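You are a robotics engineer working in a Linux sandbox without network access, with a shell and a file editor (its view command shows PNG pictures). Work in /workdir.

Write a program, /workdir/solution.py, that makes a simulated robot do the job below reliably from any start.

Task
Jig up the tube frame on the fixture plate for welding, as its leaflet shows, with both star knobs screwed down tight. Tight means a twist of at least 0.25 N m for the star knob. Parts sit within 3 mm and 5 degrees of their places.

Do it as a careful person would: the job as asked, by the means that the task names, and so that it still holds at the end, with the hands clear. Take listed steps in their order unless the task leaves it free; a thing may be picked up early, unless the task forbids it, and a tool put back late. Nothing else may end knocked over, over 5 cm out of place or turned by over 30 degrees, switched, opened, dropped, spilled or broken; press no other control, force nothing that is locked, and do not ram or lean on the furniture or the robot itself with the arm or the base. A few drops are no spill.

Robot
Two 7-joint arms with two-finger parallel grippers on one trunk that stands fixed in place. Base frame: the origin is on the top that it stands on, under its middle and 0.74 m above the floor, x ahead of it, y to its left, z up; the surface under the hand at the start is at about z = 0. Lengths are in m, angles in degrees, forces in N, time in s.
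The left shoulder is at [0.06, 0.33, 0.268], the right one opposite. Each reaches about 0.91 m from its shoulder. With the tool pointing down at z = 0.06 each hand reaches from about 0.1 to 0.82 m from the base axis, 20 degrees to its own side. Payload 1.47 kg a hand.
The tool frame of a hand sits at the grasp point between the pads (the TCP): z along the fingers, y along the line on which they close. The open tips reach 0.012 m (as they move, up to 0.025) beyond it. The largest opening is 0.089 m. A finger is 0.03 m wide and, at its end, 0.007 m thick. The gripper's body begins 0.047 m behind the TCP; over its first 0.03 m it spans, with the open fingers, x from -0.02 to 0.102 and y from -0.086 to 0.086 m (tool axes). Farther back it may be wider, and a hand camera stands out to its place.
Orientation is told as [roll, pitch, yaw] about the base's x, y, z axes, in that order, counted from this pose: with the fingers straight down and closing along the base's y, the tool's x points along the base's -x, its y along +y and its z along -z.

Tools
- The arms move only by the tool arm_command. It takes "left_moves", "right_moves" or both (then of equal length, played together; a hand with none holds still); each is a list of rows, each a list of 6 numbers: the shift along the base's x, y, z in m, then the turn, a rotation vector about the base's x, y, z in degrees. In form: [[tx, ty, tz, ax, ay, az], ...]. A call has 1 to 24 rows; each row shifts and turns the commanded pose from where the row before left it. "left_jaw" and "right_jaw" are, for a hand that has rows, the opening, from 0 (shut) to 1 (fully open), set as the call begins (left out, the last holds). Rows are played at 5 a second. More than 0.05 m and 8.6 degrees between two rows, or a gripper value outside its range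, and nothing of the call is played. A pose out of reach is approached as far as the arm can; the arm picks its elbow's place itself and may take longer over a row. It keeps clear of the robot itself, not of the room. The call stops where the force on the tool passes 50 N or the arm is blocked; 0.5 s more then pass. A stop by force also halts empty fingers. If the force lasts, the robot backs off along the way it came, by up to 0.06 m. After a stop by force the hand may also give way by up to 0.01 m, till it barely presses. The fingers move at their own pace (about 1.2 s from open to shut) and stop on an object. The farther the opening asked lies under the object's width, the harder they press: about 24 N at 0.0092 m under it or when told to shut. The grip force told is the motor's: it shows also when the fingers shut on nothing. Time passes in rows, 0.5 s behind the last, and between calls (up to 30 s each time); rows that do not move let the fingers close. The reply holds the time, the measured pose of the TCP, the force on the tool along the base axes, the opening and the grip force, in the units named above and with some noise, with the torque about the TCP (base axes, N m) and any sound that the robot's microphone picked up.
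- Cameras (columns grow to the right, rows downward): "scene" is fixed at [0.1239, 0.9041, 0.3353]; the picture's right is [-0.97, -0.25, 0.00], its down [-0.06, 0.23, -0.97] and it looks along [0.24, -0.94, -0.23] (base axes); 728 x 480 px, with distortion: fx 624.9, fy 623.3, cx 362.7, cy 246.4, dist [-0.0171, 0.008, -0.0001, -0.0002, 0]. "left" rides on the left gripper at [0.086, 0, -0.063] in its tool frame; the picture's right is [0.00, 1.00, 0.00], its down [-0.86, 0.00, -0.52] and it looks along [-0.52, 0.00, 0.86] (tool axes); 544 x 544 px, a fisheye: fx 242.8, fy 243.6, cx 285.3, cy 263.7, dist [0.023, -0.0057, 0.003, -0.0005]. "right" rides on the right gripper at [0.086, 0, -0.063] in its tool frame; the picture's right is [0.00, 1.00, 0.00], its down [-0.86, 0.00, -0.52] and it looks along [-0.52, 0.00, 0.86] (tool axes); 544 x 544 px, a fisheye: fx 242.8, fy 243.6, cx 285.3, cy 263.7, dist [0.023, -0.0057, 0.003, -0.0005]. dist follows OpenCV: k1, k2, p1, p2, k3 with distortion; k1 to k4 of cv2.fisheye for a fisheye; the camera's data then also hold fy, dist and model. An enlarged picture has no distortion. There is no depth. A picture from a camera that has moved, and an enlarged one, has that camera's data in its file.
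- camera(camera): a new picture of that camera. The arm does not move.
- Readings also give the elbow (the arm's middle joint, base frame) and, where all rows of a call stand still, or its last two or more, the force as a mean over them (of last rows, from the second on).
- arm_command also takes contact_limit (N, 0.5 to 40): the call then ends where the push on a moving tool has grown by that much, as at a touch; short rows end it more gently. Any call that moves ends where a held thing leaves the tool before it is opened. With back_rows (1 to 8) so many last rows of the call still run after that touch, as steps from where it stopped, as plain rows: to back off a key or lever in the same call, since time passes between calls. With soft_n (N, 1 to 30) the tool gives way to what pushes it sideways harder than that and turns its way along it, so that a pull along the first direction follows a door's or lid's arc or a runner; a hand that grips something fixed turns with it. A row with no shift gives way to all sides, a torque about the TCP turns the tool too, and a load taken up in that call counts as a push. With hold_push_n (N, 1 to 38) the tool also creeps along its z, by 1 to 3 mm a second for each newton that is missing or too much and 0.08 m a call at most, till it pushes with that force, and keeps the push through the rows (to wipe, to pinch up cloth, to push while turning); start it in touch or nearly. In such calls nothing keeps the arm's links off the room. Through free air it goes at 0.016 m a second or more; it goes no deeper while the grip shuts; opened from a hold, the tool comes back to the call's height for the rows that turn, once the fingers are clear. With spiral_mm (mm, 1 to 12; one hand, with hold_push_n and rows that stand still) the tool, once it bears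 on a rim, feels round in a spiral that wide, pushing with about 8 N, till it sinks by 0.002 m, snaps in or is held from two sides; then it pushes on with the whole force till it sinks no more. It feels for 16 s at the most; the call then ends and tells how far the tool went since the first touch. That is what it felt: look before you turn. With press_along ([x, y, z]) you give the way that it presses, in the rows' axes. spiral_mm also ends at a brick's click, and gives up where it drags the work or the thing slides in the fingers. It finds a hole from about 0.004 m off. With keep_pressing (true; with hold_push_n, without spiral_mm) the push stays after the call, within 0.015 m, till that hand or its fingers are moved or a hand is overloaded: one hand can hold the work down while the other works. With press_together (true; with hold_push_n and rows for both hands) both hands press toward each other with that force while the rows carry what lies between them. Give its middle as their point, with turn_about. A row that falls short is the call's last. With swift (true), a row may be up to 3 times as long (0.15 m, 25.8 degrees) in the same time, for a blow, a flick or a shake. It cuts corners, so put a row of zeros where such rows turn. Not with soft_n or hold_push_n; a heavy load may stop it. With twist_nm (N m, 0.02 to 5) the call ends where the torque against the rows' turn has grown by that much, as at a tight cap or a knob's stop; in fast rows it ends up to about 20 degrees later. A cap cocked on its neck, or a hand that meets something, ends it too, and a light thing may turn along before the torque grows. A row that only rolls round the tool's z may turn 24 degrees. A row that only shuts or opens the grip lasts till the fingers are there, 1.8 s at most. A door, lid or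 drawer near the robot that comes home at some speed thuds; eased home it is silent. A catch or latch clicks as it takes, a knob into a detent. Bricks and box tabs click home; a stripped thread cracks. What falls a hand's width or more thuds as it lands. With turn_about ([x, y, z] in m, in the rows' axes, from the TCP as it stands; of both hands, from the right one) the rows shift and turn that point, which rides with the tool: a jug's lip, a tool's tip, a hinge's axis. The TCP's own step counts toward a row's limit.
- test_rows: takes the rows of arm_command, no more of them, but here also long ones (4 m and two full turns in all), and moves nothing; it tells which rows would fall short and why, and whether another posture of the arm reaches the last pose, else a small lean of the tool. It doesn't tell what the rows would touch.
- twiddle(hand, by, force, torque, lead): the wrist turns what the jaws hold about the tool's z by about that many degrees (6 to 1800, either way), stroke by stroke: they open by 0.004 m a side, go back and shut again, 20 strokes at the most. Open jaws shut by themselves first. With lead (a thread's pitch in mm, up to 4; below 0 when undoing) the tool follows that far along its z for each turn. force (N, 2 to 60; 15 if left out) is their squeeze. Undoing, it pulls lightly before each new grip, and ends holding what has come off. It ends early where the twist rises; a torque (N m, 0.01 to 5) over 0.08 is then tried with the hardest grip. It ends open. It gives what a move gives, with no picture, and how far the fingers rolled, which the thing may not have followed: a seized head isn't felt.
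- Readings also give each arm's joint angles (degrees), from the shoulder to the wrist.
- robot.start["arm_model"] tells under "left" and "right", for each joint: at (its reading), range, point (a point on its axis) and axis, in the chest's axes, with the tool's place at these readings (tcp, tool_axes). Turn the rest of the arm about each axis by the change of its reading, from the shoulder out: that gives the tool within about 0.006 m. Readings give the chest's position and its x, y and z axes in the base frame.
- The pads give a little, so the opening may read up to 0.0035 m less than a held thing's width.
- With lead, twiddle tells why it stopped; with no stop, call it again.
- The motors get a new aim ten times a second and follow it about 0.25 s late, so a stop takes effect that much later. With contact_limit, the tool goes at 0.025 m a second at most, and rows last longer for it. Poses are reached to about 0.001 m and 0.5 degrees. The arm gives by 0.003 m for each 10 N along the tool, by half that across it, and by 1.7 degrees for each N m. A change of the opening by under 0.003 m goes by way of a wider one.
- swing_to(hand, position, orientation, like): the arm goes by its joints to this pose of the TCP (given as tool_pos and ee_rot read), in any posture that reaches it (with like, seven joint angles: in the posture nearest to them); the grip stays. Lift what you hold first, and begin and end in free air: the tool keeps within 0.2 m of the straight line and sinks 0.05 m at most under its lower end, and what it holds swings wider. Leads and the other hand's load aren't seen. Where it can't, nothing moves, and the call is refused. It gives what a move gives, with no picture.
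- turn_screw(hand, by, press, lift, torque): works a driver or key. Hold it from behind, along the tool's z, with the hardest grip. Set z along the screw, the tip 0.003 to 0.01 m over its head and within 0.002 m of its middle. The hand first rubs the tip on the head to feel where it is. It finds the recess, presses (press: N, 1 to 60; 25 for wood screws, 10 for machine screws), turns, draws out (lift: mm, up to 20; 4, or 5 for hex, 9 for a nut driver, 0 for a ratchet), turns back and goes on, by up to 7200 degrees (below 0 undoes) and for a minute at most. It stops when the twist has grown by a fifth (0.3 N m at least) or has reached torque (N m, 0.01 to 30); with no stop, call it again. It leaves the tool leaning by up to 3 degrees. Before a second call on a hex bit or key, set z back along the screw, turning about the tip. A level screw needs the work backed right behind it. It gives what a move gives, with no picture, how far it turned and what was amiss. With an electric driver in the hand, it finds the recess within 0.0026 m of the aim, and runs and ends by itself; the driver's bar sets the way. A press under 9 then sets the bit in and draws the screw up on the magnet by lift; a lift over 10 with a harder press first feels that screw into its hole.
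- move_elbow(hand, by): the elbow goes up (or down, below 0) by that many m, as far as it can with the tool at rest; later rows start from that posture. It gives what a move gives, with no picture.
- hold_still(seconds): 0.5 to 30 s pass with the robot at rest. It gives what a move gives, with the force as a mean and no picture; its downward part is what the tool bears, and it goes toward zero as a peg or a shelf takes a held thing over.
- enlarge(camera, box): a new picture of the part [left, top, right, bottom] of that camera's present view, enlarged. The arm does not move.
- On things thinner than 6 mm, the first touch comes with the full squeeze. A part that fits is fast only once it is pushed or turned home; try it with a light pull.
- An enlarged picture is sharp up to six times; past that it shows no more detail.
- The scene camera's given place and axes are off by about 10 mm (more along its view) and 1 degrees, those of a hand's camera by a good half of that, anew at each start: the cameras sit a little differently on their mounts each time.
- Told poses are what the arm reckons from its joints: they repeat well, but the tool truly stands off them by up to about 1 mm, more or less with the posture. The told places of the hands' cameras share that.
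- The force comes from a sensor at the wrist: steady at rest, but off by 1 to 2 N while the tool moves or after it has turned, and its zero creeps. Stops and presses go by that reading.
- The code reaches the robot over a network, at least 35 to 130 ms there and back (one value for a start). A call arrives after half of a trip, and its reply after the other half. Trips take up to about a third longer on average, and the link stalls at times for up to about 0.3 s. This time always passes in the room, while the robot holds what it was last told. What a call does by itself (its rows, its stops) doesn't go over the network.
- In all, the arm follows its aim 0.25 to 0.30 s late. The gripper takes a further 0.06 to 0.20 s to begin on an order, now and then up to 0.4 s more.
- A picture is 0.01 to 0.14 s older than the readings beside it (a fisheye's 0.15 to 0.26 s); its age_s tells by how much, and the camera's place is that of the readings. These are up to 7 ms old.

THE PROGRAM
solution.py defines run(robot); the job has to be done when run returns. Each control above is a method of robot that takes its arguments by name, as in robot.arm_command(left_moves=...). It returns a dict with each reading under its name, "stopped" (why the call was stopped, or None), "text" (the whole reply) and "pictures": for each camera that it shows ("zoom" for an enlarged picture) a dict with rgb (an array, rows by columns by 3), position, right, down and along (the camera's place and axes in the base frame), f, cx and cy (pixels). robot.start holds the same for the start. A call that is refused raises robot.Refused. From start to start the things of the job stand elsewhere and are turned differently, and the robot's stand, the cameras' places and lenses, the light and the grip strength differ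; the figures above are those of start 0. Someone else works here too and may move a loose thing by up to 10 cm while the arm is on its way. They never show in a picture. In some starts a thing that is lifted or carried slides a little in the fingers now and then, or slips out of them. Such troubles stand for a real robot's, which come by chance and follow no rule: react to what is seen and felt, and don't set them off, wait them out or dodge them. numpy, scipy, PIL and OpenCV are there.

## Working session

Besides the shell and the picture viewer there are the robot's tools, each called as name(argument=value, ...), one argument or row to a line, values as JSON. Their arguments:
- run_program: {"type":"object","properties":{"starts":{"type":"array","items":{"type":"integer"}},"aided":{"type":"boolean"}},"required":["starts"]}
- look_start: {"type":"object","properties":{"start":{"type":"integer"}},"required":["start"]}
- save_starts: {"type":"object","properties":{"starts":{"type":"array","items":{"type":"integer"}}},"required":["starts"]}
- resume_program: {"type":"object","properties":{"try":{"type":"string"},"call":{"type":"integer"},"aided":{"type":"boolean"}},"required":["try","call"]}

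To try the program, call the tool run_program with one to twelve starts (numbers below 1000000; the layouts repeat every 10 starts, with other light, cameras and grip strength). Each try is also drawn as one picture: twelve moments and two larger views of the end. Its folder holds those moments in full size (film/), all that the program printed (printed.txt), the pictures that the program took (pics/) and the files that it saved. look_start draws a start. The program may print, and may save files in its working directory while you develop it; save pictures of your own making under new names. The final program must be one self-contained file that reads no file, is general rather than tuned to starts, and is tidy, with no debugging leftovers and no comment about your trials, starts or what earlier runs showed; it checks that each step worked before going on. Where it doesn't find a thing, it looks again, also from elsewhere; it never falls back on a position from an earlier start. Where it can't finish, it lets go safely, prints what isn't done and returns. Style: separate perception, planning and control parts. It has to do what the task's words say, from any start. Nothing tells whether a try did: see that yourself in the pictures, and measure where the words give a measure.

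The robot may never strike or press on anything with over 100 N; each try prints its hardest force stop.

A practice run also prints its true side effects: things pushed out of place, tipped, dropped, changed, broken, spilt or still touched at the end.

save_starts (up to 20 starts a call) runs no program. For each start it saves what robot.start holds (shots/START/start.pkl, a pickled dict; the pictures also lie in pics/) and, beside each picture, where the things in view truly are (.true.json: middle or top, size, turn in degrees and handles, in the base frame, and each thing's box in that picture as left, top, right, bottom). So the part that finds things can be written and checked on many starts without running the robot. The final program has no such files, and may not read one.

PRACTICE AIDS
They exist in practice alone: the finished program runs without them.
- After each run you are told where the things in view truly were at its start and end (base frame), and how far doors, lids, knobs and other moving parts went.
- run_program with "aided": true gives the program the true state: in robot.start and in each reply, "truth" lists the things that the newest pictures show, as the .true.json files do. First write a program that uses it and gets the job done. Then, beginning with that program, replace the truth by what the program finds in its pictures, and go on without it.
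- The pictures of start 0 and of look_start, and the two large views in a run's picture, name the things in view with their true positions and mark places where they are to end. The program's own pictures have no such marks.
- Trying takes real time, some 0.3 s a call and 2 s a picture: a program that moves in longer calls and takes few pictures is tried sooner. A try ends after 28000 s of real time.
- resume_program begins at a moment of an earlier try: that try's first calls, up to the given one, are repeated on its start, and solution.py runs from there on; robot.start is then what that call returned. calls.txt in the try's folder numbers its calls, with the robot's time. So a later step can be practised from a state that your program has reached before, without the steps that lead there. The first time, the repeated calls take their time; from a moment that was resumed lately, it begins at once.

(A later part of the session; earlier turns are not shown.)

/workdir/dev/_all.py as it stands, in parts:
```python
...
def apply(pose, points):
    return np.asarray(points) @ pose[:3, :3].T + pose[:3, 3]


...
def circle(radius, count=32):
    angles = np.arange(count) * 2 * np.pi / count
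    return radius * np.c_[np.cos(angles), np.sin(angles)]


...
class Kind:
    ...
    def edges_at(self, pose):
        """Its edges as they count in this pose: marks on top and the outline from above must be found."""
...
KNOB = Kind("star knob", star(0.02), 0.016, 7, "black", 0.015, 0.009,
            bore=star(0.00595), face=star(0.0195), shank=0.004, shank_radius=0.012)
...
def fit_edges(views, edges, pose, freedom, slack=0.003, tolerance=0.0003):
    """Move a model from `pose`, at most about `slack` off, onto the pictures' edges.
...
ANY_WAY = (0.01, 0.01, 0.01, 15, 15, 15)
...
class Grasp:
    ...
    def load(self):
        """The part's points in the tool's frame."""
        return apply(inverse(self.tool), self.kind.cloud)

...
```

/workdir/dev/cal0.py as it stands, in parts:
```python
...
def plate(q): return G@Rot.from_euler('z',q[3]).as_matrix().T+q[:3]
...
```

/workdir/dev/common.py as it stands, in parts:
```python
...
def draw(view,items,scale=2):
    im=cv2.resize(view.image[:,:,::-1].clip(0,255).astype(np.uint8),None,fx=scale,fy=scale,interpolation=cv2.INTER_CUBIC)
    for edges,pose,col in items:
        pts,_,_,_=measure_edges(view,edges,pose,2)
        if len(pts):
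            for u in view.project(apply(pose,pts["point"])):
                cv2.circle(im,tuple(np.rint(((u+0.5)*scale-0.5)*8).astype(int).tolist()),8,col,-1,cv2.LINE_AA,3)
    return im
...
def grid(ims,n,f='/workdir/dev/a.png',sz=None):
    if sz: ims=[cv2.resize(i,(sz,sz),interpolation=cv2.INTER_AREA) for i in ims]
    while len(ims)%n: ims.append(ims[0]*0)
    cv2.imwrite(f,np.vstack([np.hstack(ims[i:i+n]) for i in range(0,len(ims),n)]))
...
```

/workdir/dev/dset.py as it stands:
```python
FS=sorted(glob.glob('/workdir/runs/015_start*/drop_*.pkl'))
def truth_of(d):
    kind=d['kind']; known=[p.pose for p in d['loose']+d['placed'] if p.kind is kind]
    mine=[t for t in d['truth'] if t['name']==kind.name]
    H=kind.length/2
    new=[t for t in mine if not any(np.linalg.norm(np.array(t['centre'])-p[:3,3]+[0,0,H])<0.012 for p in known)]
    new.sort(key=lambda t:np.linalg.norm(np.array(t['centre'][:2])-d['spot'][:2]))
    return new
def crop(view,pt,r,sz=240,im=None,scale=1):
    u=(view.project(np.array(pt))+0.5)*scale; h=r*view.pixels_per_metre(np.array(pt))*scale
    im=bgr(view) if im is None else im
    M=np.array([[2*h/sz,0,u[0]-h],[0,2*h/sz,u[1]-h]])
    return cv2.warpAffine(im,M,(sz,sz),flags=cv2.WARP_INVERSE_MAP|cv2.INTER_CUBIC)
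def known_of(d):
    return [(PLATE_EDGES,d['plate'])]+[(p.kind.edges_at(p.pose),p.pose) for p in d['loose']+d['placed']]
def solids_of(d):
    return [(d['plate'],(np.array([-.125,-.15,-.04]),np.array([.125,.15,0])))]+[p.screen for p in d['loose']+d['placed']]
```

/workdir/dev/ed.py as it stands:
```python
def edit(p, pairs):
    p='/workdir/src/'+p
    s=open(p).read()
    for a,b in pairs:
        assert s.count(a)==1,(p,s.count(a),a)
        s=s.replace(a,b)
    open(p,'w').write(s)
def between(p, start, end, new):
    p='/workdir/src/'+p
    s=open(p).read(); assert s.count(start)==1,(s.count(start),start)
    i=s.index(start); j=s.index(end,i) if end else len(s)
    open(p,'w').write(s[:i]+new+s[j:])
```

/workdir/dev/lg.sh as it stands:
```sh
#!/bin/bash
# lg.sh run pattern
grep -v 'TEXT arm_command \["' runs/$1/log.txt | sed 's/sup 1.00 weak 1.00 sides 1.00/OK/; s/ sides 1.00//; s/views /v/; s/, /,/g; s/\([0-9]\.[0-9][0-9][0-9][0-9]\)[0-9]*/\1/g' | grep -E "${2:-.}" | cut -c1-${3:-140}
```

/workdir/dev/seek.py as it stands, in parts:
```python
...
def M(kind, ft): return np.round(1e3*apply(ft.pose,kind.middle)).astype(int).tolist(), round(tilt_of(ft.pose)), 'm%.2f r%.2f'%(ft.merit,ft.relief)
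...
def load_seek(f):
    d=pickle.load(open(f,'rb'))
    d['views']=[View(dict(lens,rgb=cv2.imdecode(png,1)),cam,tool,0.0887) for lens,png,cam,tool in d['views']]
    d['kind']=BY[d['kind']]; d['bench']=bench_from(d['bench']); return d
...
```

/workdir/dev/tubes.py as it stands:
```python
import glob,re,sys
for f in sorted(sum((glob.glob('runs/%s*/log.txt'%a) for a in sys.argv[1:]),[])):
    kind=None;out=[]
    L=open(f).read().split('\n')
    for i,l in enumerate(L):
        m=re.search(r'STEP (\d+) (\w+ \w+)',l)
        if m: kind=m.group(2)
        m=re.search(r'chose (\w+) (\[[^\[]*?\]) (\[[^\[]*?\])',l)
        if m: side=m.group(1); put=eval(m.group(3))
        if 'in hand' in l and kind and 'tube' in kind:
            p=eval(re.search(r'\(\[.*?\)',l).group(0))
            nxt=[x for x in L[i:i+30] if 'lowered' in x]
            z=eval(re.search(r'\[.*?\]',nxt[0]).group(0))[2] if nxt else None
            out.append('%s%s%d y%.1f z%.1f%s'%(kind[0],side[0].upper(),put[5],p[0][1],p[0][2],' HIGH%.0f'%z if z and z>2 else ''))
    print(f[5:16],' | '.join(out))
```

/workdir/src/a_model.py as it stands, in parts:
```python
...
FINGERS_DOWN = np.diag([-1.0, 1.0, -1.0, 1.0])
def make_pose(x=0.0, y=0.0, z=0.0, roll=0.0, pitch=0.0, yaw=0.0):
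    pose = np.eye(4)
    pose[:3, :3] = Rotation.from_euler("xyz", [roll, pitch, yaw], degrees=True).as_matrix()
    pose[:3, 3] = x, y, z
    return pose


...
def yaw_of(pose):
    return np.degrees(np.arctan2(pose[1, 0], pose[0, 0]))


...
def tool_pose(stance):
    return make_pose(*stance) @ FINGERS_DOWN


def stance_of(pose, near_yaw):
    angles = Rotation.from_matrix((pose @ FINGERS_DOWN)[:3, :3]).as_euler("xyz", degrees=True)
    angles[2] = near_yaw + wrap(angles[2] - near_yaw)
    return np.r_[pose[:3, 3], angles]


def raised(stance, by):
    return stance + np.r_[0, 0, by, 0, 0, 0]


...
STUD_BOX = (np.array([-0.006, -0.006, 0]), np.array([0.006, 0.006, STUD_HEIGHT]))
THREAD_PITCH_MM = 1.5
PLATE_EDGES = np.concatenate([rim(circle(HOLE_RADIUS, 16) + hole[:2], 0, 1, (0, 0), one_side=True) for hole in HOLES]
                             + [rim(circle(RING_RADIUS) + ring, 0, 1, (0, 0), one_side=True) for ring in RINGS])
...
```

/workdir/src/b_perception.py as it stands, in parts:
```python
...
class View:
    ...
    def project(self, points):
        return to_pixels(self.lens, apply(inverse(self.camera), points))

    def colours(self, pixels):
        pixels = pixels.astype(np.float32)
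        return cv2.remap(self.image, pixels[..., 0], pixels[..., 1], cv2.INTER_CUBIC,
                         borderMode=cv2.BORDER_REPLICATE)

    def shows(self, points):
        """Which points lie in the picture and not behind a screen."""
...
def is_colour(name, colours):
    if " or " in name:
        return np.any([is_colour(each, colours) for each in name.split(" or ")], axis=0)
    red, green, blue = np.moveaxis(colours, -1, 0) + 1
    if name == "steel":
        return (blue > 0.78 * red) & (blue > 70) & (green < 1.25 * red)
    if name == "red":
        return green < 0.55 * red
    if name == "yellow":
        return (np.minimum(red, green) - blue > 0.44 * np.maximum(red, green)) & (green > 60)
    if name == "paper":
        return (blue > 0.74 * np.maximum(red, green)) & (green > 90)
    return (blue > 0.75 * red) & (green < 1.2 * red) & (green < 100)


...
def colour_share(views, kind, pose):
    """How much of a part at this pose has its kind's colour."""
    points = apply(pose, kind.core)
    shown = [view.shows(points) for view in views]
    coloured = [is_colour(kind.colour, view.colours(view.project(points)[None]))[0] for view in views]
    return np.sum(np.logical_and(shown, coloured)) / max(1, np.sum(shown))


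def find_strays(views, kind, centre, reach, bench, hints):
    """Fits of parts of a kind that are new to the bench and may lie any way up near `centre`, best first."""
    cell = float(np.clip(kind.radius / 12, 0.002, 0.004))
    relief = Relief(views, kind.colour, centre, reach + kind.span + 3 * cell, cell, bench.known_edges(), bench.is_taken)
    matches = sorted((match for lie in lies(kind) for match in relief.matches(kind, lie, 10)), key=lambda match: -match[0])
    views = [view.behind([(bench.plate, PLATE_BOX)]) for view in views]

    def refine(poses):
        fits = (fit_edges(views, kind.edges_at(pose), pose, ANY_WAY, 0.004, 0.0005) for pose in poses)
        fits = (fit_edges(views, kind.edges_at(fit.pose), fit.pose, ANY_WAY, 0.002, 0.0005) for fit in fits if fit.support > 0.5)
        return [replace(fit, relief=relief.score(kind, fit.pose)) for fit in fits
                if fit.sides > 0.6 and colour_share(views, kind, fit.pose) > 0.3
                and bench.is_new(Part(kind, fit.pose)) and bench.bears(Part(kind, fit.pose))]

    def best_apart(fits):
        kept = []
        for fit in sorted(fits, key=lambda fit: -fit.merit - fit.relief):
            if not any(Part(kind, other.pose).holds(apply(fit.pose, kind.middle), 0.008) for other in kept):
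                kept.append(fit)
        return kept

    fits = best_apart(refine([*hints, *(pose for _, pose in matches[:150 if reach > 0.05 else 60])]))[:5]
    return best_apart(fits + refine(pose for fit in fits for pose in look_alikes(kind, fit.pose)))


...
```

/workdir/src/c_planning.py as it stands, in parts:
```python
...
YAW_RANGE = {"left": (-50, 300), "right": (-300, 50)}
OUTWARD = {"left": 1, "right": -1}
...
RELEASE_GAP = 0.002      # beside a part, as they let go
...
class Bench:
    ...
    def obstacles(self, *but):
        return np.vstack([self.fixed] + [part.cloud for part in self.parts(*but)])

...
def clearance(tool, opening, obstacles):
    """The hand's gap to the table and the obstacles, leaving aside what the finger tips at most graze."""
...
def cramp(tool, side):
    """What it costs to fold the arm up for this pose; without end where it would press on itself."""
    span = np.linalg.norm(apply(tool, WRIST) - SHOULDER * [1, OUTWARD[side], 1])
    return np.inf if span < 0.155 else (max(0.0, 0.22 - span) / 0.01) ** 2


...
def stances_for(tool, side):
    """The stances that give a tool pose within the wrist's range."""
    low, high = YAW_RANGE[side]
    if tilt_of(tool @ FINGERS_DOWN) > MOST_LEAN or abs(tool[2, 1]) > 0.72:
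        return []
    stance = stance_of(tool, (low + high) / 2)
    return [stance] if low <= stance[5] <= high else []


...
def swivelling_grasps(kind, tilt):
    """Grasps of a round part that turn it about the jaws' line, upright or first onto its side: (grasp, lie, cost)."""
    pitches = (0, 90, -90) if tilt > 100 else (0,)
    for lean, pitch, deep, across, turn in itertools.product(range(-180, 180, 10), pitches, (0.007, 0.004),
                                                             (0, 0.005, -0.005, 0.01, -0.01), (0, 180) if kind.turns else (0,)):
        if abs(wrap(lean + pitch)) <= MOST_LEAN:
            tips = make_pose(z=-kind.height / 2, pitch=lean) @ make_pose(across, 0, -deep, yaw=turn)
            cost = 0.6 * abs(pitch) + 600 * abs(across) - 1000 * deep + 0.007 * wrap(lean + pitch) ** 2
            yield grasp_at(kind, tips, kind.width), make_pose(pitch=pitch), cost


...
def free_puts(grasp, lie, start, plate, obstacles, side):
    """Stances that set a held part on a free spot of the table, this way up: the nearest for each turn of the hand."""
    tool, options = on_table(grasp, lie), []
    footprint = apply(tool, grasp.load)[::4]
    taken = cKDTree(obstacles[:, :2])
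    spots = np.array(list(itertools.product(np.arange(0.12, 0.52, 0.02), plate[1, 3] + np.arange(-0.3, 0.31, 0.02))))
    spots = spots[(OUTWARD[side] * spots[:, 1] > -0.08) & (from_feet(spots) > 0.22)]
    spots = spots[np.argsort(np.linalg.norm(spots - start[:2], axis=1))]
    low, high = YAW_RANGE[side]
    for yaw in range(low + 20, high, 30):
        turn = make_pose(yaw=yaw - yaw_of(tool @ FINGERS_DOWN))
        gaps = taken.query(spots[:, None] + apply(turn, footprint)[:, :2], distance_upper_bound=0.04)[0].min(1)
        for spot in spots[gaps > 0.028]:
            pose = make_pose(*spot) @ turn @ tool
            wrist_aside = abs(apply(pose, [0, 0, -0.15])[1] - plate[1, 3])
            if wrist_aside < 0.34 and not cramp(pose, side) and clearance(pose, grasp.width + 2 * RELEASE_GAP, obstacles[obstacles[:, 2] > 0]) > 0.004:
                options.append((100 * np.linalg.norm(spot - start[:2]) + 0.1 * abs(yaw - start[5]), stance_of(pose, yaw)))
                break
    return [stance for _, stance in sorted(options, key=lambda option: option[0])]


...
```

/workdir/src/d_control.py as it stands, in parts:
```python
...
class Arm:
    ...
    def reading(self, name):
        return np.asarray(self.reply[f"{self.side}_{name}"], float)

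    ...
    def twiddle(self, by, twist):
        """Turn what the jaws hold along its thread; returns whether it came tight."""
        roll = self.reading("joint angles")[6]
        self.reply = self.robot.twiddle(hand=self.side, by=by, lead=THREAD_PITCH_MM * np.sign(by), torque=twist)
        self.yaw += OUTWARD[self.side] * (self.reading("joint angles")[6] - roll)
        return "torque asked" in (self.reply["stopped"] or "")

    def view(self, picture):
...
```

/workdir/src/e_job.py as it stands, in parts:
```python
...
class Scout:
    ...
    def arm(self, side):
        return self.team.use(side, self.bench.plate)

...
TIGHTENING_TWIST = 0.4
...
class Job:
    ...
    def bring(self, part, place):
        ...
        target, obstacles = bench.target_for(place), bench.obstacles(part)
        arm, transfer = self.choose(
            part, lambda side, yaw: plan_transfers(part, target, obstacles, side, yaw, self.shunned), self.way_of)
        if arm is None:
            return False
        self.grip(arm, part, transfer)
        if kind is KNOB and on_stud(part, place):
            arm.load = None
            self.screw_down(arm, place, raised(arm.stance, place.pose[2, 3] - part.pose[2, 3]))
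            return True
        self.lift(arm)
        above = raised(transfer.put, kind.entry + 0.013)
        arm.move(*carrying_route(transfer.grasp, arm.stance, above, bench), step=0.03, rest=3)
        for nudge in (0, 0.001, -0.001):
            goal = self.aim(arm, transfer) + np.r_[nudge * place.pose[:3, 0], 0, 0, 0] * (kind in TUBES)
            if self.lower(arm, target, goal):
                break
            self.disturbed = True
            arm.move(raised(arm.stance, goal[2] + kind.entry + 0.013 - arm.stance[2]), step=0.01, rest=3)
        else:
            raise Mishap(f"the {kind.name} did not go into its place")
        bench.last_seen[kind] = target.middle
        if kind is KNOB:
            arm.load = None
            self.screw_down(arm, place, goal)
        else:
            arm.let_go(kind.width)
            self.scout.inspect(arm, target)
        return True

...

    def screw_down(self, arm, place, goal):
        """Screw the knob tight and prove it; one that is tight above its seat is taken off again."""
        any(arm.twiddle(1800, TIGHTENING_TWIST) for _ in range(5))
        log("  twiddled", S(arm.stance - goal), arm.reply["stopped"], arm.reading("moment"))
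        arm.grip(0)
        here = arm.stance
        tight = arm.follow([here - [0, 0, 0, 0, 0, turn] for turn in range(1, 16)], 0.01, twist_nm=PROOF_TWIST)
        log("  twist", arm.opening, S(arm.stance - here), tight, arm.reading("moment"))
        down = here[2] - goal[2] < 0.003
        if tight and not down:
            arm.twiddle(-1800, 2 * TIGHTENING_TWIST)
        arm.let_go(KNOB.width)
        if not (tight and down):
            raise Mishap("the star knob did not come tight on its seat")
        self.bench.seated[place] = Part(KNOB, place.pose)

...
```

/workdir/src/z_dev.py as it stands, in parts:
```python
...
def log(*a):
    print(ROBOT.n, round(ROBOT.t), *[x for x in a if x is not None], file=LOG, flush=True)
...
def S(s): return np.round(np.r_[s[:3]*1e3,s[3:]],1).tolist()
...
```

```bash
cd /workdir && python3 dev/tubes.py 021 | tail -30; cat runs/021*/log.txt | grep -o "j4 [0-9.]*" | sort -k2 -n | tail -8; cat runs/021*/log.txt | grep review | grep -v "weak 1.00" | cut -c1-150 | sort -t'p' -k3 | awk '{ if ($0 ~ /sup 0\.[0-7]/) print }' | head -30
```

```text
021_start32 lL90 y-0.8 z1.4 | lL270 y0.7 z-0.5 | sL180 y0.2 z-1.5 | sL0 y-0.0 z0.7
021_start33 lL90 y1.1 z-0.4 | lL90 y-0.6 z-0.2 | sL0 y0.9 z0.5 | sL180 y-0.9 z-0.0
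021_start34 lL269 y1.1 z-0.2 | lL269 y-1.4 z-0.2 | sL179 y0.3 z0.6 | sL0 y-0.2 z0.0
021_start36 lL90 y1.0 z0.1 | lL270 y-1.0 z-0.3 | sL180 y-0.8 z-0.1 | sL0 y0.9 z-0.5
j4 180.5
j4 180.6
j4 180.9
j4 181.0
j4 181.0
j4 181.0
j4 181.1
j4 181.1
441 604   review corner gusset ([0.99, 0.78, -0.79], -0.48, 1.71) sup 0.72 weak 0.00 sides 1.00 views 1
564 1001   review clamp washer ([-0.2, -0.48, -0.14], 0.0, 0.0) sup 0.00 weak 0.00 sides 0.00 views 0
564 1001   review clamp washer ([0.16, -0.05, -0.13], 0.0, 0.0) sup 0.00 weak 0.00 sides 0.00 views 0
637 1113   review clamp washer ([-0.29, -0.55, -0.02], 0.0, 0.0) sup 0.00 weak 0.00 sides 0.00 views 0
637 1113   review clamp washer ([0.58, 0.39, -0.07], 0.0, 0.0) sup 0.00 weak 0.00 sides 0.00 views 0
718 1381   review clamp washer ([0.62, 0.65, -0.22], 0.08, 0.01) sup 0.00 weak 0.00 sides 0.00 views 0
718 1381   review clamp washer ([1.05, -0.27, -0.19], 0.08, 0.01) sup 0.00 weak 0.00 sides 0.00 views 0
441 604   review clamp bar ([-0.29, 0.64, -0.96], -0.29, 0.6) sup 0.74 weak 0.42 sides 0.80 views 2
497 665   review stop pin ([-0.07, 0.4, 0.25], 0.0, 0.6) sup 0.79 weak 0.67 sides 1.00 views 3
441 604   review stop pin ([-0.08, 0.47, 0.13], -0.01, 1.66) sup 0.70 weak 0.57 sides 1.00 views 3
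441 604   review stop pin ([-0.09, 0.12, 0.12], 0.74, 1.68) sup 0.63 weak 0.52 sides 1.00 views 1
507 688   review stop pin ([-0.29, -0.09, 0.24], -0.0, 1.38) sup 0.78 weak 0.52 sides 1.00 views 2
375 538   review stop pin ([-1.13, -0.27, 0.2], 0.71, 0.37) sup 0.57 weak 0.00 sides 1.00 views 1
375 538   review stop pin ([0.15, -2.2, 2.61], 0.71, 2.28) sup 0.73 weak 0.59 sides 1.00 views 3
375 538   review stop pin ([0.16, -0.54, -0.91], 0.0, 1.57) sup 0.75 weak 0.50 sides 1.00 views 2
```

```bash
cd /workdir && for r in 021_start32 021_start33 021_start34 021_start36; do echo $r; dev/lg.sh $r "chose|down \[|shut|STEP|MISHAP" 150 | grep -B2 -A2 -E "j4 (17[0-9]|18)" | grep -E "chose|j4|MISHAP"; done; cat runs/021*/log.txt | grep -o "j4 [0-9.]*" | awk '{print int($2/10)*10}' | sort -n | uniq -c; python3 - <<'EOF'
import pickle
d=pickle.load(open('/workdir/shots/0/start.pkl','rb'))
for j in d['arm_model']['left']['joints'] if 'joints' in d['arm_model']['left'] else d['arm_model']['left']: print(j)
EOF
```

```text
021_start32
57 111   chose right [226.7,-189.7,55.4,0.0,0.0,0.0] [426.2,90.5,65.2,0.0,0.0,0.1] 0
63 121   down [-0.7,0.1,-0.3,-0.1,0.2,-0.2] False [-0.1 -0.2 -0.6] j4 175.8
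77 137   chose right [278.9,-241.7,55.1,0.0,0.0,0.0] [226.2,90.1,65.2,0.0,0.0,0.1] 0
83 146   down [-0.2,-0.4,-0.3,-0.2,0.1,0.1] False [ 0.3  0.5 -0.4] j4 171.4
97 163   chose right [226.8,-241.7,55.5,0.0,0.0,0.0] [426.5,-59.5,65.2,0.0,0.0,0.1] 0
103 173   down [0.4,0.1,-0.0,-0.2,0.1,0.2] False [ 0.4  0.4 -0.2] j4 180.6
117 190   chose right [278.7,-293.5,55.8,0.0,0.0,0.0] [226.5,-59.9,65.2,0.0,0.0,0.1] 0
123 199   down [-0.2,-0.3,0.2,0.1,0.0,0.1] False [-0.3 -0.3 -0.1] j4 173.5
138 233   chose right [227.0,-293.6,55.5,0.0,0.0,-15.0] [326.6,-109.7,65.2,0.0,0.0,-14.9] 0
144 242   down [0.6,0.3,0.1,0.2,0.1,0.1] False [0.1 0.  0.2] j4 181.0
159 262   chose left [284.5,213.6,27.5,0.0,0.0,175.3] [248.9,15.2,62.0,0.0,0.0,90.1] 0
166 274   down [0.2,0.1,-0.4,-0.1,-0.1,0.1] False [0.4 0.  0.3] j4 172.3
184 297   chose left [318.8,263.4,27.6,-0.0,0.0,177.7] [403.9,15.4,62.0,0.0,0.0,270.1] 0
190 307   down [-0.5,0.2,0.4,-0.2,0.1,0.3] False [0.1 0.1 0.2] j4 170.0
209 331   chose left [283.4,313.6,27.7,-0.0,-0.0,183.5] [362.4,-87.2,62.0,0.0,0.0,180.1] 0
215 341   down [-0.3,0.2,0.4,-0.1,-0.3,0.1] False [ 0.1  0.2 -0.1] j4 178.0
233 364   chose left [304.2,357.4,27.8,-0.0,0.0,180.7] [289.9,117.7,62.0,0.0,0.0,0.1] 0
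239 374   down [-0.1,0.3,-0.2,-0.1,0.1,0.1] False [ 0.   0.2 -0.1] j4 174.1
021_start33
57 112   chose right [228.0,-188.9,55.0,0.0,0.0,0.0] [428.3,91.3,65.2,0.0,0.0,0.1] 0
63 121   down [-0.2,0.1,-0.2,-0.1,0.2,0.0] False [-0.5  0.1  0.1] j4 176.9
77 138   chose right [280.1,-241.0,54.8,0.0,0.0,0.0] [228.3,91.1,65.2,0.0,0.0,0.1] 0
83 147   down [-0.7,0.1,-0.7,-0.2,0.2,0.0] False [-0.1 -0.2  0.1] j4 172.7
97 164   chose right [228.1,-241.0,54.6,0.0,0.0,0.0] [428.5,-58.7,65.2,0.0,0.0,0.1] 0
103 173   down [-0.2,0.4,-0.1,-0.1,0.0,-0.2] False [ 0.1 -0.3  0. ] j4 180.9
117 189   chose right [280.1,-293.1,54.6,0.0,0.0,0.0] [228.5,-58.9,65.2,0.0,0.0,0.1] 0
123 198   down [-0.1,-0.1,-1.1,-0.1,0.2,0.1] False [-0.1 -0.3  0. ] j4 173.6
137 213   chose right [228.2,-293.0,55.0,0.0,0.0,-15.0] [328.6,-108.8,65.2,0.0,0.0,-14.9] 0
143 222   down [0.6,0.5,-0.2,0.2,0.2,-0.2] False [ 0.5 -0.1  0.4] j4 181.0
231 334   chose left [294.6,366.6,27.9,0.0,0.0,-0.4] [292.0,118.7,62.0,0.0,0.0,180.1] 0
237 345   down [0.3,-0.3,-0.1,0.2,0.1,-0.1] False [ 0.2  0.  -0.1] j4 173.5
021_start34
57 113   chose right [227.7,-189.1,55.4,0.0,0.0,0.0] [428.4,90.4,65.2,0.0,0.0,-0.1] 0
63 122   down [0.3,0.0,-0.4,0.2,0.0,-0.2] False [-0.2 -0.2  0. ] j4 177.3
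77 138   chose right [279.7,-241.4,54.8,0.0,0.0,0.0] [228.4,90.6,65.2,0.0,0.0,-0.1] 0
83 147   down [0.0,-0.3,0.0,-0.2,0.2,-0.1] False [-0.1  0.   0. ] j4 172.8
97 164   chose right [227.7,-241.2,54.8,0.0,0.0,0.0] [428.3,-59.6,65.2,0.0,0.0,-0.1] 0
103 173   down [0.1,-0.2,0.3,-0.2,0.1,-0.1] False [-0.2  0.1  0.2] j4 181.1
117 190   chose right [279.7,-293.6,54.6,0.0,0.0,0.0] [228.3,-59.4,65.2,0.0,0.0,-0.1] 0
123 198   down [0.1,0.3,-0.2,0.2,0.0,0.0] False [ 0.  -0.2  0.2] j4 173.8
138 232   chose right [227.6,-293.3,54.4,0.0,0.0,-15.0] [328.2,-109.5,65.2,0.0,0.0,-15.1] 0
144 240   down [-0.1,0.2,0.3,-0.0,-0.2,0.0] False [-0.3 -0.1 -0.2] j4 181.1
184 293   chose left [312.9,261.1,27.6,-0.0,0.0,180.9] [405.8,15.5,62.0,0.0,0.0,269.9] 0
190 303   down [0.0,0.3,0.1,-0.3,-0.0,-0.2] False [ 0.2 -0.1  0. ] j4 170.4
209 323   chose left [317.3,312.9,28.0,-0.0,0.0,178.4] [292.2,-86.9,62.0,0.0,0.0,179.9] 0
215 334   down [0.4,0.3,-0.4,0.0,-0.0,0.2] False [-0.2 -0.1 -0.1] j4 170.7
021_start36
57 110   chose right [227.6,-190.8,55.0,0.0,0.0,0.0] [427.9,89.3,65.2,0.0,0.0,-0.0] 0
63 118   down [-0.0,0.1,-0.2,0.0,0.1,-0.2] False [ 0.  -0.3  0.1] j4 175.6
77 134   chose right [279.6,-242.9,55.1,0.0,0.0,0.0] [227.9,89.4,65.2,0.0,0.0,-0.0] 0
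83 143   down [-0.3,-0.0,-0.1,0.1,0.1,0.1] False [ 0.1 -0.2 -0.1] j4 171.3
97 159   chose right [227.7,-242.7,55.1,0.0,0.0,0.0] [427.9,-60.7,65.2,0.0,0.0,-0.0] 0
103 167   down [0.5,-0.3,-0.2,0.1,0.2,0.0] False [-0.1  0.2  0.2] j4 180.5
119 186   chose right [279.5,-294.9,54.8,0.0,0.0,0.0] [227.9,-60.6,65.2,0.0,0.0,-0.0] 0
125 193   down [0.9,0.4,0.4,0.0,0.0,-0.1] False [ 0.3  0.  -0.2] j4 173.8
139 209   chose right [227.6,-294.7,54.9,0.0,0.0,-15.0] [327.8,-110.7,65.2,0.0,0.0,-15.0] 0
145 217   down [0.3,0.2,0.4,0.0,0.0,-0.2] False [0.3 0.1 0.2] j4 181.0
160 236   chose left [274.8,212.8,27.8,0.0,-0.0,176.9] [250.4,14.4,62.0,0.0,0.0,90.0] 0
167 247   down [0.2,0.4,-0.6,0.3,0.0,-0.2] False [-0.1  0.2 -0.2] j4 174.0
210 298   chose left [281.5,306.4,27.8,-0.0,0.0,182.9] [291.7,-88.1,62.0,0.0,0.0,180.0] 0
216 308   down [0.5,-0.2,0.4,0.1,-0.3,-0.0] False [-0.2  0.3  0.2] j4 178.2
      1 70
      1 80
      5 120
      7 130
      8 140
     10 150
     25 160
     21 170
      8 180
at
range
point
axis
slides
tcp
tool_axes
```

```bash
cd /workdir && cat dev/ed.py; python3 - <<'EOF'
exec(open('/workdir/dev/ed.py').read())
edit('b_perception.py',[
('''    if name == "paper":
''','''    if name == "gleaming":
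        return np.minimum(red, green) > 200
    if name == "paper":
'''),
('''def find_strays(views''','''def collar_belies(views, pose):
    """Whether the pictures show a knob's brass collar at the other end than this pose has it."""
    for z, way in ((0.0, 1), (-KNOB.length, -1)):
        ring, brass = apply(pose, np.c_[circle(0.009, 12), np.full(12, z)]), []
        for view in views:
            to_eye = view.camera[:3, 3] - ring.mean(0)
            if way * pose[:3, 2] @ to_eye > 0.2 * np.linalg.norm(to_eye):
                brass += list(is_colour("yellow or gleaming", view.colours(view.project(ring)[None]))[0, view.shows(ring)])
        if len(brass) > 8 and (np.mean(brass) > 0.5 if way > 0 else np.mean(brass) < 0.2):
            return True
    return False


def find_strays(views'''),
('''                if fit.sides > 0.6 and colour_share(views, kind, fit.pose) > 0.3
''','''                if fit.sides > 0.6 and colour_share(views, kind, fit.pose) > 0.3
                and not (kind is KNOB and collar_belies(views, fit.pose))
'''),
])
EOF
python3 - <<'EOF'
import pickle,glob
fs=[f for f in sorted(glob.glob('/workdir/runs/*/seek_*.pkl')) if pickle.load(open(f,'rb'))['kind']=='star knob']
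print(len(fs)); open('/tmp/knobseeks','w').write('\n'.join(fs)); print(sorted({f.split('/')[3] for f in fs}))
EOF
ls dev | tr '\n' ' '
```

```text
def edit(p, pairs):
    p='/workdir/src/'+p
    s=open(p).read()
    for a,b in pairs:
        assert s.count(a)==1,(p,s.count(a),a)
        s=s.replace(a,b)
    open(p,'w').write(s)
def between(p, start, end, new):
    p='/workdir/src/'+p
    s=open(p).read(); assert s.count(start)==1,(s.count(start),start)
    i=s.index(start); j=s.index(end,i) if end else len(s)
    open(p,'w').write(s[:i]+new+s[j:])
44
['019_start27', '019_start29', '019_start30', '019_start31', '021_start32', '021_start34', '021_start36']
_all.py a.png b.png build.py cal0.py common.py drops.py dset.py ed.py errs5.pkl finder.py inject.py leaf.png lg.sh meas.py meas2.py mini.py mont.py o1.txt o2.txt seek.py sheet.py sheet_left.png sheet_right.png sheet_scene.png src_v1 src_v2 srch.py t1.py t10.py t11.py t12.py t13.py t14.py t15.py t16.py t17.py t2.py t3.py t4.py t5.py t6.py t7.py t8.py t9.py tile.py tubes.py x5.npy x_drag.py x_settle.py 
```

```bash
cd /workdir && cat > /tmp/k2.py <<'EOF'
import sys
exec(open('/workdir/dev/seek.py').read().split("if __name__")[0])
for f in sys.argv[1:]:
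    d=load_seek(f); t=time.time(); kind,b=d['kind'],d['bench']
    if len(d['views'])<2 or d['hint'] is None: continue
    fits=find_strays(d['views'],kind,d['spot'],0.02,b,[d['hint']])
    print(f[-25:-4],[(M(kind,x),x.pose[:3,2].round(1).tolist()) for x in fits[:1]],'hint',d['hint'][:3,2].round(1),flush=True)
EOF
export OMP_NUM_THREADS=1; (head -22 /tmp/knobseeks | xargs python3 /tmp/k2.py > /tmp/o1 &  tail -n +23 /tmp/knobseeks | xargs python3 /tmp/k2.py > /tmp/o2; wait); cat /tmp/o1 /tmp/o2; sed -n 1,40p dev/t14.py
```

```text
019_start27/seek_0881 [(([327, 66, 88], 0, 'm1.19 r0.24'), [0.0, 0.0, 1.0])] hint [-0. -0.  1.]
019_start27/seek_1017 [(([139, -40, 11], 0, 'm1.25 r0.48'), [0.0, -0.0, 1.0])] hint [ 0.1 -0.   1. ]
019_start29/seek_0754 [(([328, 65, 87], 0, 'm1.23 r0.25'), [0.0, 0.0, 1.0])] hint [-0. -0.  1.]
019_start29/seek_0881 [(([328, -35, 87], 0, 'm1.13 r0.25'), [-0.0, 0.0, 1.0])] hint [-0.  0.  1.]
019_start30/seek_1078 [(([394, 116, 64], 1, 'm1.19 r0.23'), [-0.0, -0.0, 1.0])] hint [-0. -0.  1.]
019_start31/seek_0725 [(([594, 262, 11], 1, 'm1.17 r0.40'), [0.0, 0.0, 1.0])] hint [0. 0. 1.]
019_start31/seek_0757 [(([594, 262, 11], 1, 'm1.21 r0.39'), [0.0, 0.0, 1.0])] hint [0. 0. 1.]
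019_start31/seek_0798 [(([498, 277, 10], 0, 'm1.15 r0.40'), [0.0, 0.0, 1.0])] hint [0. 0. 1.]
021_start32/seek_0509 [(([410, 221, 7], 0, 'm1.07 r0.46'), [0.0, -0.0, 1.0])] hint [ 0. -0. -1.]
021_start32/seek_0606 [(([141, -25, 10], 178, 'm0.99 r0.54'), [0.0, -0.0, -1.0])] hint [ 0.  0. -1.]
021_start32/seek_0696 [(([141, -44, 10], 178, 'm0.94 r0.53'), [0.0, 0.0, -1.0])] hint [ 0. -0. -1.]
021_start32/seek_0785 [(([141, -45, 10], 178, 'm1.01 r0.53'), [0.0, -0.0, -1.0])] hint [ 0. -0. -1.]
021_start32/seek_0874 [(([140, -45, 10], 177, 'm1.06 r0.52'), [0.1, -0.0, -1.0])] hint [ 0. -0. -1.]
021_start32/seek_0930 [(([119, -41, 20], 90, 'm0.91 r0.35'), [0.5, -0.9, 0.0])] hint [-0.5  0.9  0. ]
021_start32/seek_0963 [(([123, -46, 23], 61, 'm0.86 r0.31'), [0.2, -0.9, 0.5])] hint [-0.5  0.9  0. ]
021_start32/seek_0996 [(([119, -41, 20], 90, 'm0.97 r0.39'), [0.5, -0.9, 0.0])] hint [-0.5  0.9 -0. ]
021_start32/seek_1065 [(([138, 55, 10], 178, 'm0.97 r0.55'), [0.0, -0.0, -1.0])] hint [-0.  0. -1.]
021_start32/seek_1163 [(([141, -24, 10], 178, 'm0.99 r0.54'), [0.0, 0.0, -1.0])] hint [ 0. -0. -1.]
021_start32/seek_1253 [(([139, -44, 10], 177, 'm1.04 r0.52'), [0.0, -0.0, -1.0])] hint [ 0. -0. -1.]
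021_start34/seek_0693 [(([328, -35, 84], 0, 'm1.17 r0.20'), [-0.0, 0.0, 1.0])] hint [-0.  0.  1.]
021_start36/seek_0485 [(([371, 94, 67], 20, 'm1.24 r0.29'), [0.0, 0.3, 0.9])] hint [-0.   0.3  0.9]
exec(open('/workdir/dev/common.py').read()); exec(open('/workdir/dev/dset.py').read())
def S(s): return np.round(np.r_[s[:3]*1e3,s[3:]]).astype(int).tolist()
for i in map(int,sys.argv[1:]):
    d=load_drop(FS[i]); t=truth_of(d); kind=d['kind']
    st=pickle.load(open(os.path.dirname(FS[i])+'/state_00.pkl','rb')); dz=make_pose(z=PLATE_HEIGHT-d['plate'][2,3])
    b=Bench(dz@d['plate']); b.loose=[Part(BY[n],dz@p) for n,p in st['loose']]; b.map_fixed_things(d['feet'])
    b.loose=[Part(p.kind,dz@p.pose) for p in d['loose']+d['placed']]
    fits=pickle.load(open(f'/tmp/fit_{i}.pkl','rb'))
    ps=[Part(kind,dz@p).right_way_up() for p,s,w in fits]
    part=min(ps,key=lambda p:np.linalg.norm(p.middle-t[0]['centre'])) if t else ps[0]
    b.loose.append(part); side=b.side_of(part.middle); ob=b.obstacles(part)
    place=[p for p in b.places if p.kind is kind][0]
    if kind is GUSSET: place=Part(kind,place.pose@make_pose(y=-GUSSET_SETBACK))
    ob2=np.vstack([b.fixed]+[p.cloud for p in b.parts(part) if np.linalg.norm(p.middle-place.middle)>0.01])
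    t0=time.time(); A=plan_transfers(part,place,ob2,side,0,[]); t1=time.time()
    B=[] if A else list(itertools.islice(plan_set_asides(part,b.plate,ob,side,0,[]),80)); t2=time.time()
    C=[] if A or B else list(itertools.islice(plan_drags(part,ob,side,0,[]),80)); t3=time.time()
    best=('direct',S(A[0].take)) if A else ('aside',S(B[0].take),S(B[0].put),len(B)) if B else ('drag',S(C[0][0]),S(C[0][1]-C[0][0])[:2]) if C else 'NONE'
    print(i,kind.name[-4:],round(tilt_of(part.pose)),np.round(part.middle*1e3).astype(int).tolist(),'UNDER' if b.uppermost(part) is not part else '',best,round(t1-t0),round(t2-t1),round(t3-t2),flush=True)
```

```bash
cd /workdir && cat > /tmp/k3.py <<'EOF'
import sys
exec(open('/workdir/dev/seek.py').read().split("if __name__")[0])
ims=[]
for f in sys.argv[1:]:
    d=load_seek(f); kind,b=d['kind'],d['bench']; views=d['views']
    ft=fit_edges(views,kind.edges_at(d['hint']),d['hint'],ANY_WAY,0.003,0.0005); pose=ft.pose; print(f,M(kind,ft),pose[:3,2].round(1))
    for view in views:
        im=draw(view,[(kind.edges_at(pose),pose,(0,255,0))],1)
        for z, way in ((0.0, 1), (-KNOB.length, -1)):
            ring = apply(pose, np.c_[circle(0.009, 12), np.full(12, z)])
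            to_eye = view.camera[:3, 3] - ring.mean(0); c=way * pose[:3, 2] @ to_eye/np.linalg.norm(to_eye)
            col=view.colours(view.project(ring)[None])
            if c>0: 
                print('  ',way,round(c,2),is_colour("yellow or gleaming",col).mean().round(2),view.shows(ring).mean(),np.median(col[0],axis=0).round())
                for u in view.project(ring): cv2.circle(im,tuple(np.rint(u).astype(int).tolist()),2,(0,0,255),-1)
        ims.append(im)
    while len(ims)%5: ims.append(im*0)
grid(ims,5,'/tmp/m.png',320)
EOF
OMP_NUM_THREADS=1 python3 /tmp/k3.py runs/021_start32/seek_0509.pkl runs/021_start32/seek_0930.pkl
```

```text
runs/021_start32/seek_0509.pkl ([410, 221, 10], 180, 'm0.91 r0.00') [ 0. -0. -1.]
   -1 1.0 0.25 1.0 [146. 128.  64.]
   -1 0.94 1.0 1.0 [237. 242. 227.]
   -1 0.95 0.08 1.0 [185. 166.  85.]
   -1 0.94 0.92 1.0 [150. 132.  64.]
   -1 0.93 0.08 1.0 [194. 176.  94.]
runs/021_start32/seek_0930.pkl ([121, -44, 20], 89, 'm1.11 r0.00') [-0.5  0.9  0. ]
   1 0.04 0.0 1.0 [97. 84. 72.]
   -1 0.06 0.0 1.0 [95. 71. 37.]
   -1 0.3 0.0 1.0 [101.  69.  30.]
```

View /tmp/m.png

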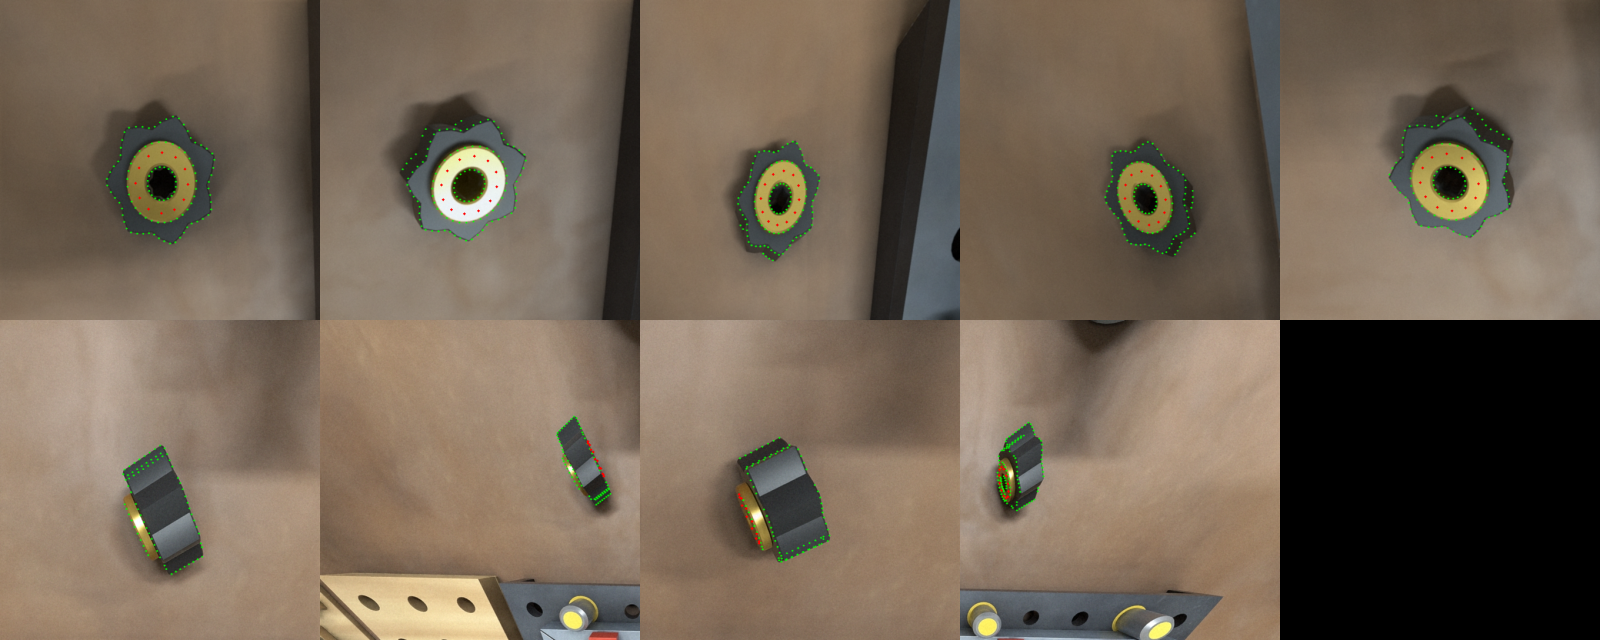

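```bash
cd /workdir && python3 - <<'EOF'
exec(open('/workdir/dev/ed.py').read())
edit('b_perception.py',[
('''    if name == "gleaming":
        return np.minimum(red, green) > 200
''','''    if name == "brass":
        return (green - blue > 0.3 * red) | (np.minimum(red, green) > 200)
''')])
between('b_perception.py','def collar_belies','def find_strays(views','''def collar_belies(views, pose):
    """Whether the pictures show brass at the top of a knob in this pose, or none at its collar."""
    for z, way in ((-0.002, 1), (0.002 - KNOB.length, -1)):
        ring, brass = apply(pose, np.c_[circle(0.0095, 12), np.full(12, z)]), []
        for view in views:
            to_eye = view.camera[:3, 3] - ring.mean(0)
            if way * pose[:3, 2] @ to_eye > -0.03 * np.linalg.norm(to_eye):
                brass += list(is_colour("brass", view.colours(view.project(ring)[None]))[0, view.shows(ring)])
        if len(brass) > 8 and (np.mean(brass) > 0.5 if way > 0 else np.mean(brass) < 0.3):
            return True
    return False


''')
edit('c_planning.py',[
('''    pitches = (0, 90, -90) if tilt > 100 else (0,)
''','''    pitches = [pitch for pitch in (0, 90, -90, 180) if abs(pitch) < tilt + 30]
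'''),
('''"""Grasps of a round part that turn it about the jaws' line, upright or first onto its side: (grasp, lie, cost)."""''',
 '''"""Grasps of a round part that turn it about the jaws' line, as far toward upright as may be: (grasp, lie, cost)."""'''),
('''    low, high = YAW_RANGE[side]
    for yaw in range(low + 20, high, 30):
        turn = make_pose(yaw=yaw - yaw_of(tool @ FINGERS_DOWN))
''','''    above_table, tools = obstacles[obstacles[:, 2] > 0], [tool]
    if grasp.kind.shank and abs(lie[2, 2]) < 0.5:  # to stand it up later, the hand must lean toward its top
        tools.append(tool_pose([0, 0, 0.03, 0, 60, np.degrees(np.arctan2(lie[1, 2], lie[0, 2]))]))

    def has_room(pose):
        return (abs(apply(pose, [0, 0, -0.15])[1] - plate[1, 3]) < 0.34 and not cramp(pose, side)
                and clearance(pose, grasp.width + 2 * RELEASE_GAP, above_table) > 0.004)

    low, high = YAW_RANGE[side]
    for yaw in range(low + 20, high, 30):
        turn = make_pose(yaw=yaw - yaw_of(tool @ FINGERS_DOWN))
'''),
('''            pose = make_pose(*spot) @ turn @ tool
            wrist_aside = abs(apply(pose, [0, 0, -0.15])[1] - plate[1, 3])
            if wrist_aside < 0.34 and not cramp(pose, side) and clearance(pose, grasp.width + 2 * RELEASE_GAP, obstacles[obstacles[:, 2] > 0]) > 0.004:
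                options.append((100 * np.linalg.norm(spot - start[:2]) + 0.1 * abs(yaw - start[5]), stance_of(pose, yaw)))
''','''            poses = [make_pose(*spot) @ turn @ each for each in tools]
            if all(map(has_room, poses)):
                options.append((100 * np.linalg.norm(spot - start[:2]) + 0.1 * abs(yaw - start[5]), stance_of(poses[0], yaw)))
'''),
])
edit('d_control.py',[
('''        """Turn what the jaws hold along its thread; returns whether it came tight."""
        roll = self.reading("joint angles")[6]
        self.reply = self.robot.twiddle(hand=self.side, by=by, lead=THREAD_PITCH_MM * np.sign(by), torque=twist)
        self.yaw += OUTWARD[self.side] * (self.reading("joint angles")[6] - roll)
        return "torque asked" in (self.reply["stopped"] or "")
''','''        """Turn what the jaws hold along its thread; returns how far that may have taken it, and whether it came tight."""
        roll = self.reading("joint angles")[6]
        self.reply = self.robot.twiddle(hand=self.side, by=by, lead=1000 * THREAD_PITCH * np.sign(by), torque=twist)
        self.yaw += OUTWARD[self.side] * (self.reading("joint angles")[6] - roll)
        return THREAD_PITCH * abs(self.reply["fingers rolled"]) / 360, "torque asked" in (self.reply["stopped"] or "")
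''')])
edit('a_model.py',[('THREAD_PITCH_MM = 1.5\n','THREAD_PITCH = 0.0015\nTHREAD_LEFT = 0.0065  # for a knob to go down, once it has been started\n')])
edit('e_job.py',[
('self.screw_down(arm, place, raised(arm.stance, place.pose[2, 3] - part.pose[2, 3]))','self.screw_down(arm, place, part.pose[2, 3] - place.pose[2, 3])'),
('self.screw_down(arm, place, goal)\n        else','self.screw_down(arm, place, THREAD_LEFT)\n        else'),
('''    def screw_down(self, arm, place, goal):
        """Screw the knob tight and prove it; one that is tight above its seat is taken off again."""
        any(arm.twiddle(1800, TIGHTENING_TWIST) for _ in range(5))
        log("  twiddled", S(arm.stance - goal), arm.reply["stopped"], arm.reading("moment"))
''','''    def screw_down(self, arm, place, height):
        """Screw the knob down from a height over its seat and prove it tight; one that is tight too soon is undone again."""
        for _ in range(5):
            travel, stopped = arm.twiddle(1800, TIGHTENING_TWIST)
            height -= travel
            if stopped:
                break
        log("  twiddled", round(height, 4), arm.reply["stopped"], arm.reading("moment"))
'''),
('down = here[2] - goal[2] < 0.003','down = height < 0.0025'),
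])
EOF
export OMP_NUM_THREADS=1; (head -22 /tmp/knobseeks | xargs python3 /tmp/k2.py > /tmp/o1 &  tail -n +23 /tmp/knobseeks | xargs python3 /tmp/k2.py > /tmp/o2; wait); cat /tmp/o1 /tmp/o2; grep -h "twiddle" -A3 runs/021_start34/calls.txt | head -8 | cut -c1-300
```

```text
019_start27/seek_0881 [(([327, 66, 88], 0, 'm1.19 r0.24'), [0.0, 0.0, 1.0])] hint [-0. -0.  1.]
019_start27/seek_1017 [(([139, -40, 11], 0, 'm1.25 r0.48'), [0.0, -0.0, 1.0])] hint [ 0.1 -0.   1. ]
019_start29/seek_0754 [(([328, 65, 87], 0, 'm1.23 r0.25'), [0.0, 0.0, 1.0])] hint [-0. -0.  1.]
019_start29/seek_0881 [(([328, -35, 87], 0, 'm1.13 r0.25'), [-0.0, 0.0, 1.0])] hint [-0.  0.  1.]
019_start30/seek_1078 [(([394, 116, 64], 1, 'm1.19 r0.23'), [-0.0, -0.0, 1.0])] hint [-0. -0.  1.]
019_start31/seek_0725 [(([594, 262, 11], 1, 'm1.17 r0.40'), [0.0, 0.0, 1.0])] hint [0. 0. 1.]
019_start31/seek_0757 [(([594, 262, 11], 1, 'm1.21 r0.39'), [0.0, 0.0, 1.0])] hint [0. 0. 1.]
019_start31/seek_0798 [(([498, 277, 10], 0, 'm1.15 r0.40'), [0.0, 0.0, 1.0])] hint [0. 0. 1.]
021_start32/seek_0509 [(([410, 221, 10], 180, 'm0.91 r0.50'), [0.0, -0.0, -1.0])] hint [ 0. -0. -1.]
021_start32/seek_0606 [(([141, -25, 10], 178, 'm0.99 r0.54'), [0.0, -0.0, -1.0])] hint [ 0.  0. -1.]
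021_start32/seek_0696 [(([141, -44, 10], 178, 'm0.94 r0.53'), [0.0, 0.0, -1.0])] hint [ 0. -0. -1.]
021_start32/seek_0785 [(([141, -45, 10], 178, 'm1.01 r0.53'), [0.0, -0.0, -1.0])] hint [ 0. -0. -1.]
021_start32/seek_0874 [(([140, -45, 10], 177, 'm1.06 r0.52'), [0.1, -0.0, -1.0])] hint [ 0. -0. -1.]
021_start32/seek_0930 [(([121, -44, 20], 89, 'm1.11 r0.42'), [-0.5, 0.9, 0.0])] hint [-0.5  0.9  0. ]
021_start32/seek_0963 [(([121, -44, 20], 89, 'm1.01 r0.39'), [-0.5, 0.9, 0.0])] hint [-0.5  0.9  0. ]
021_start32/seek_0996 [(([121, -44, 20], 89, 'm1.04 r0.33'), [-0.5, 0.9, 0.0])] hint [-0.5  0.9 -0. ]
021_start32/seek_1065 [(([138, 55, 10], 178, 'm0.97 r0.55'), [0.0, -0.0, -1.0])] hint [-0.  0. -1.]
021_start32/seek_1163 [(([141, -24, 10], 178, 'm0.99 r0.54'), [0.0, 0.0, -1.0])] hint [ 0. -0. -1.]
021_start32/seek_1253 [(([139, -44, 10], 177, 'm1.04 r0.52'), [0.0, -0.0, -1.0])] hint [ 0. -0. -1.]
021_start34/seek_0693 [(([328, -35, 84], 0, 'm1.17 r0.20'), [-0.0, 0.0, 1.0])] hint [-0.  0.  1.]
021_start36/seek_0485 [(([371, 94, 67], 20, 'm1.24 r0.29'), [0.0, 0.3, 0.9])] hint [-0.   0.3  0.9]
618 916.3 s twiddle
619 976.5 s twiddle
620 978.4 s arm_command
621 979.5 s arm_command
622 980.6 s arm_command
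--
645 1083.0 s twiddle
646 1142.5 s twiddle
```

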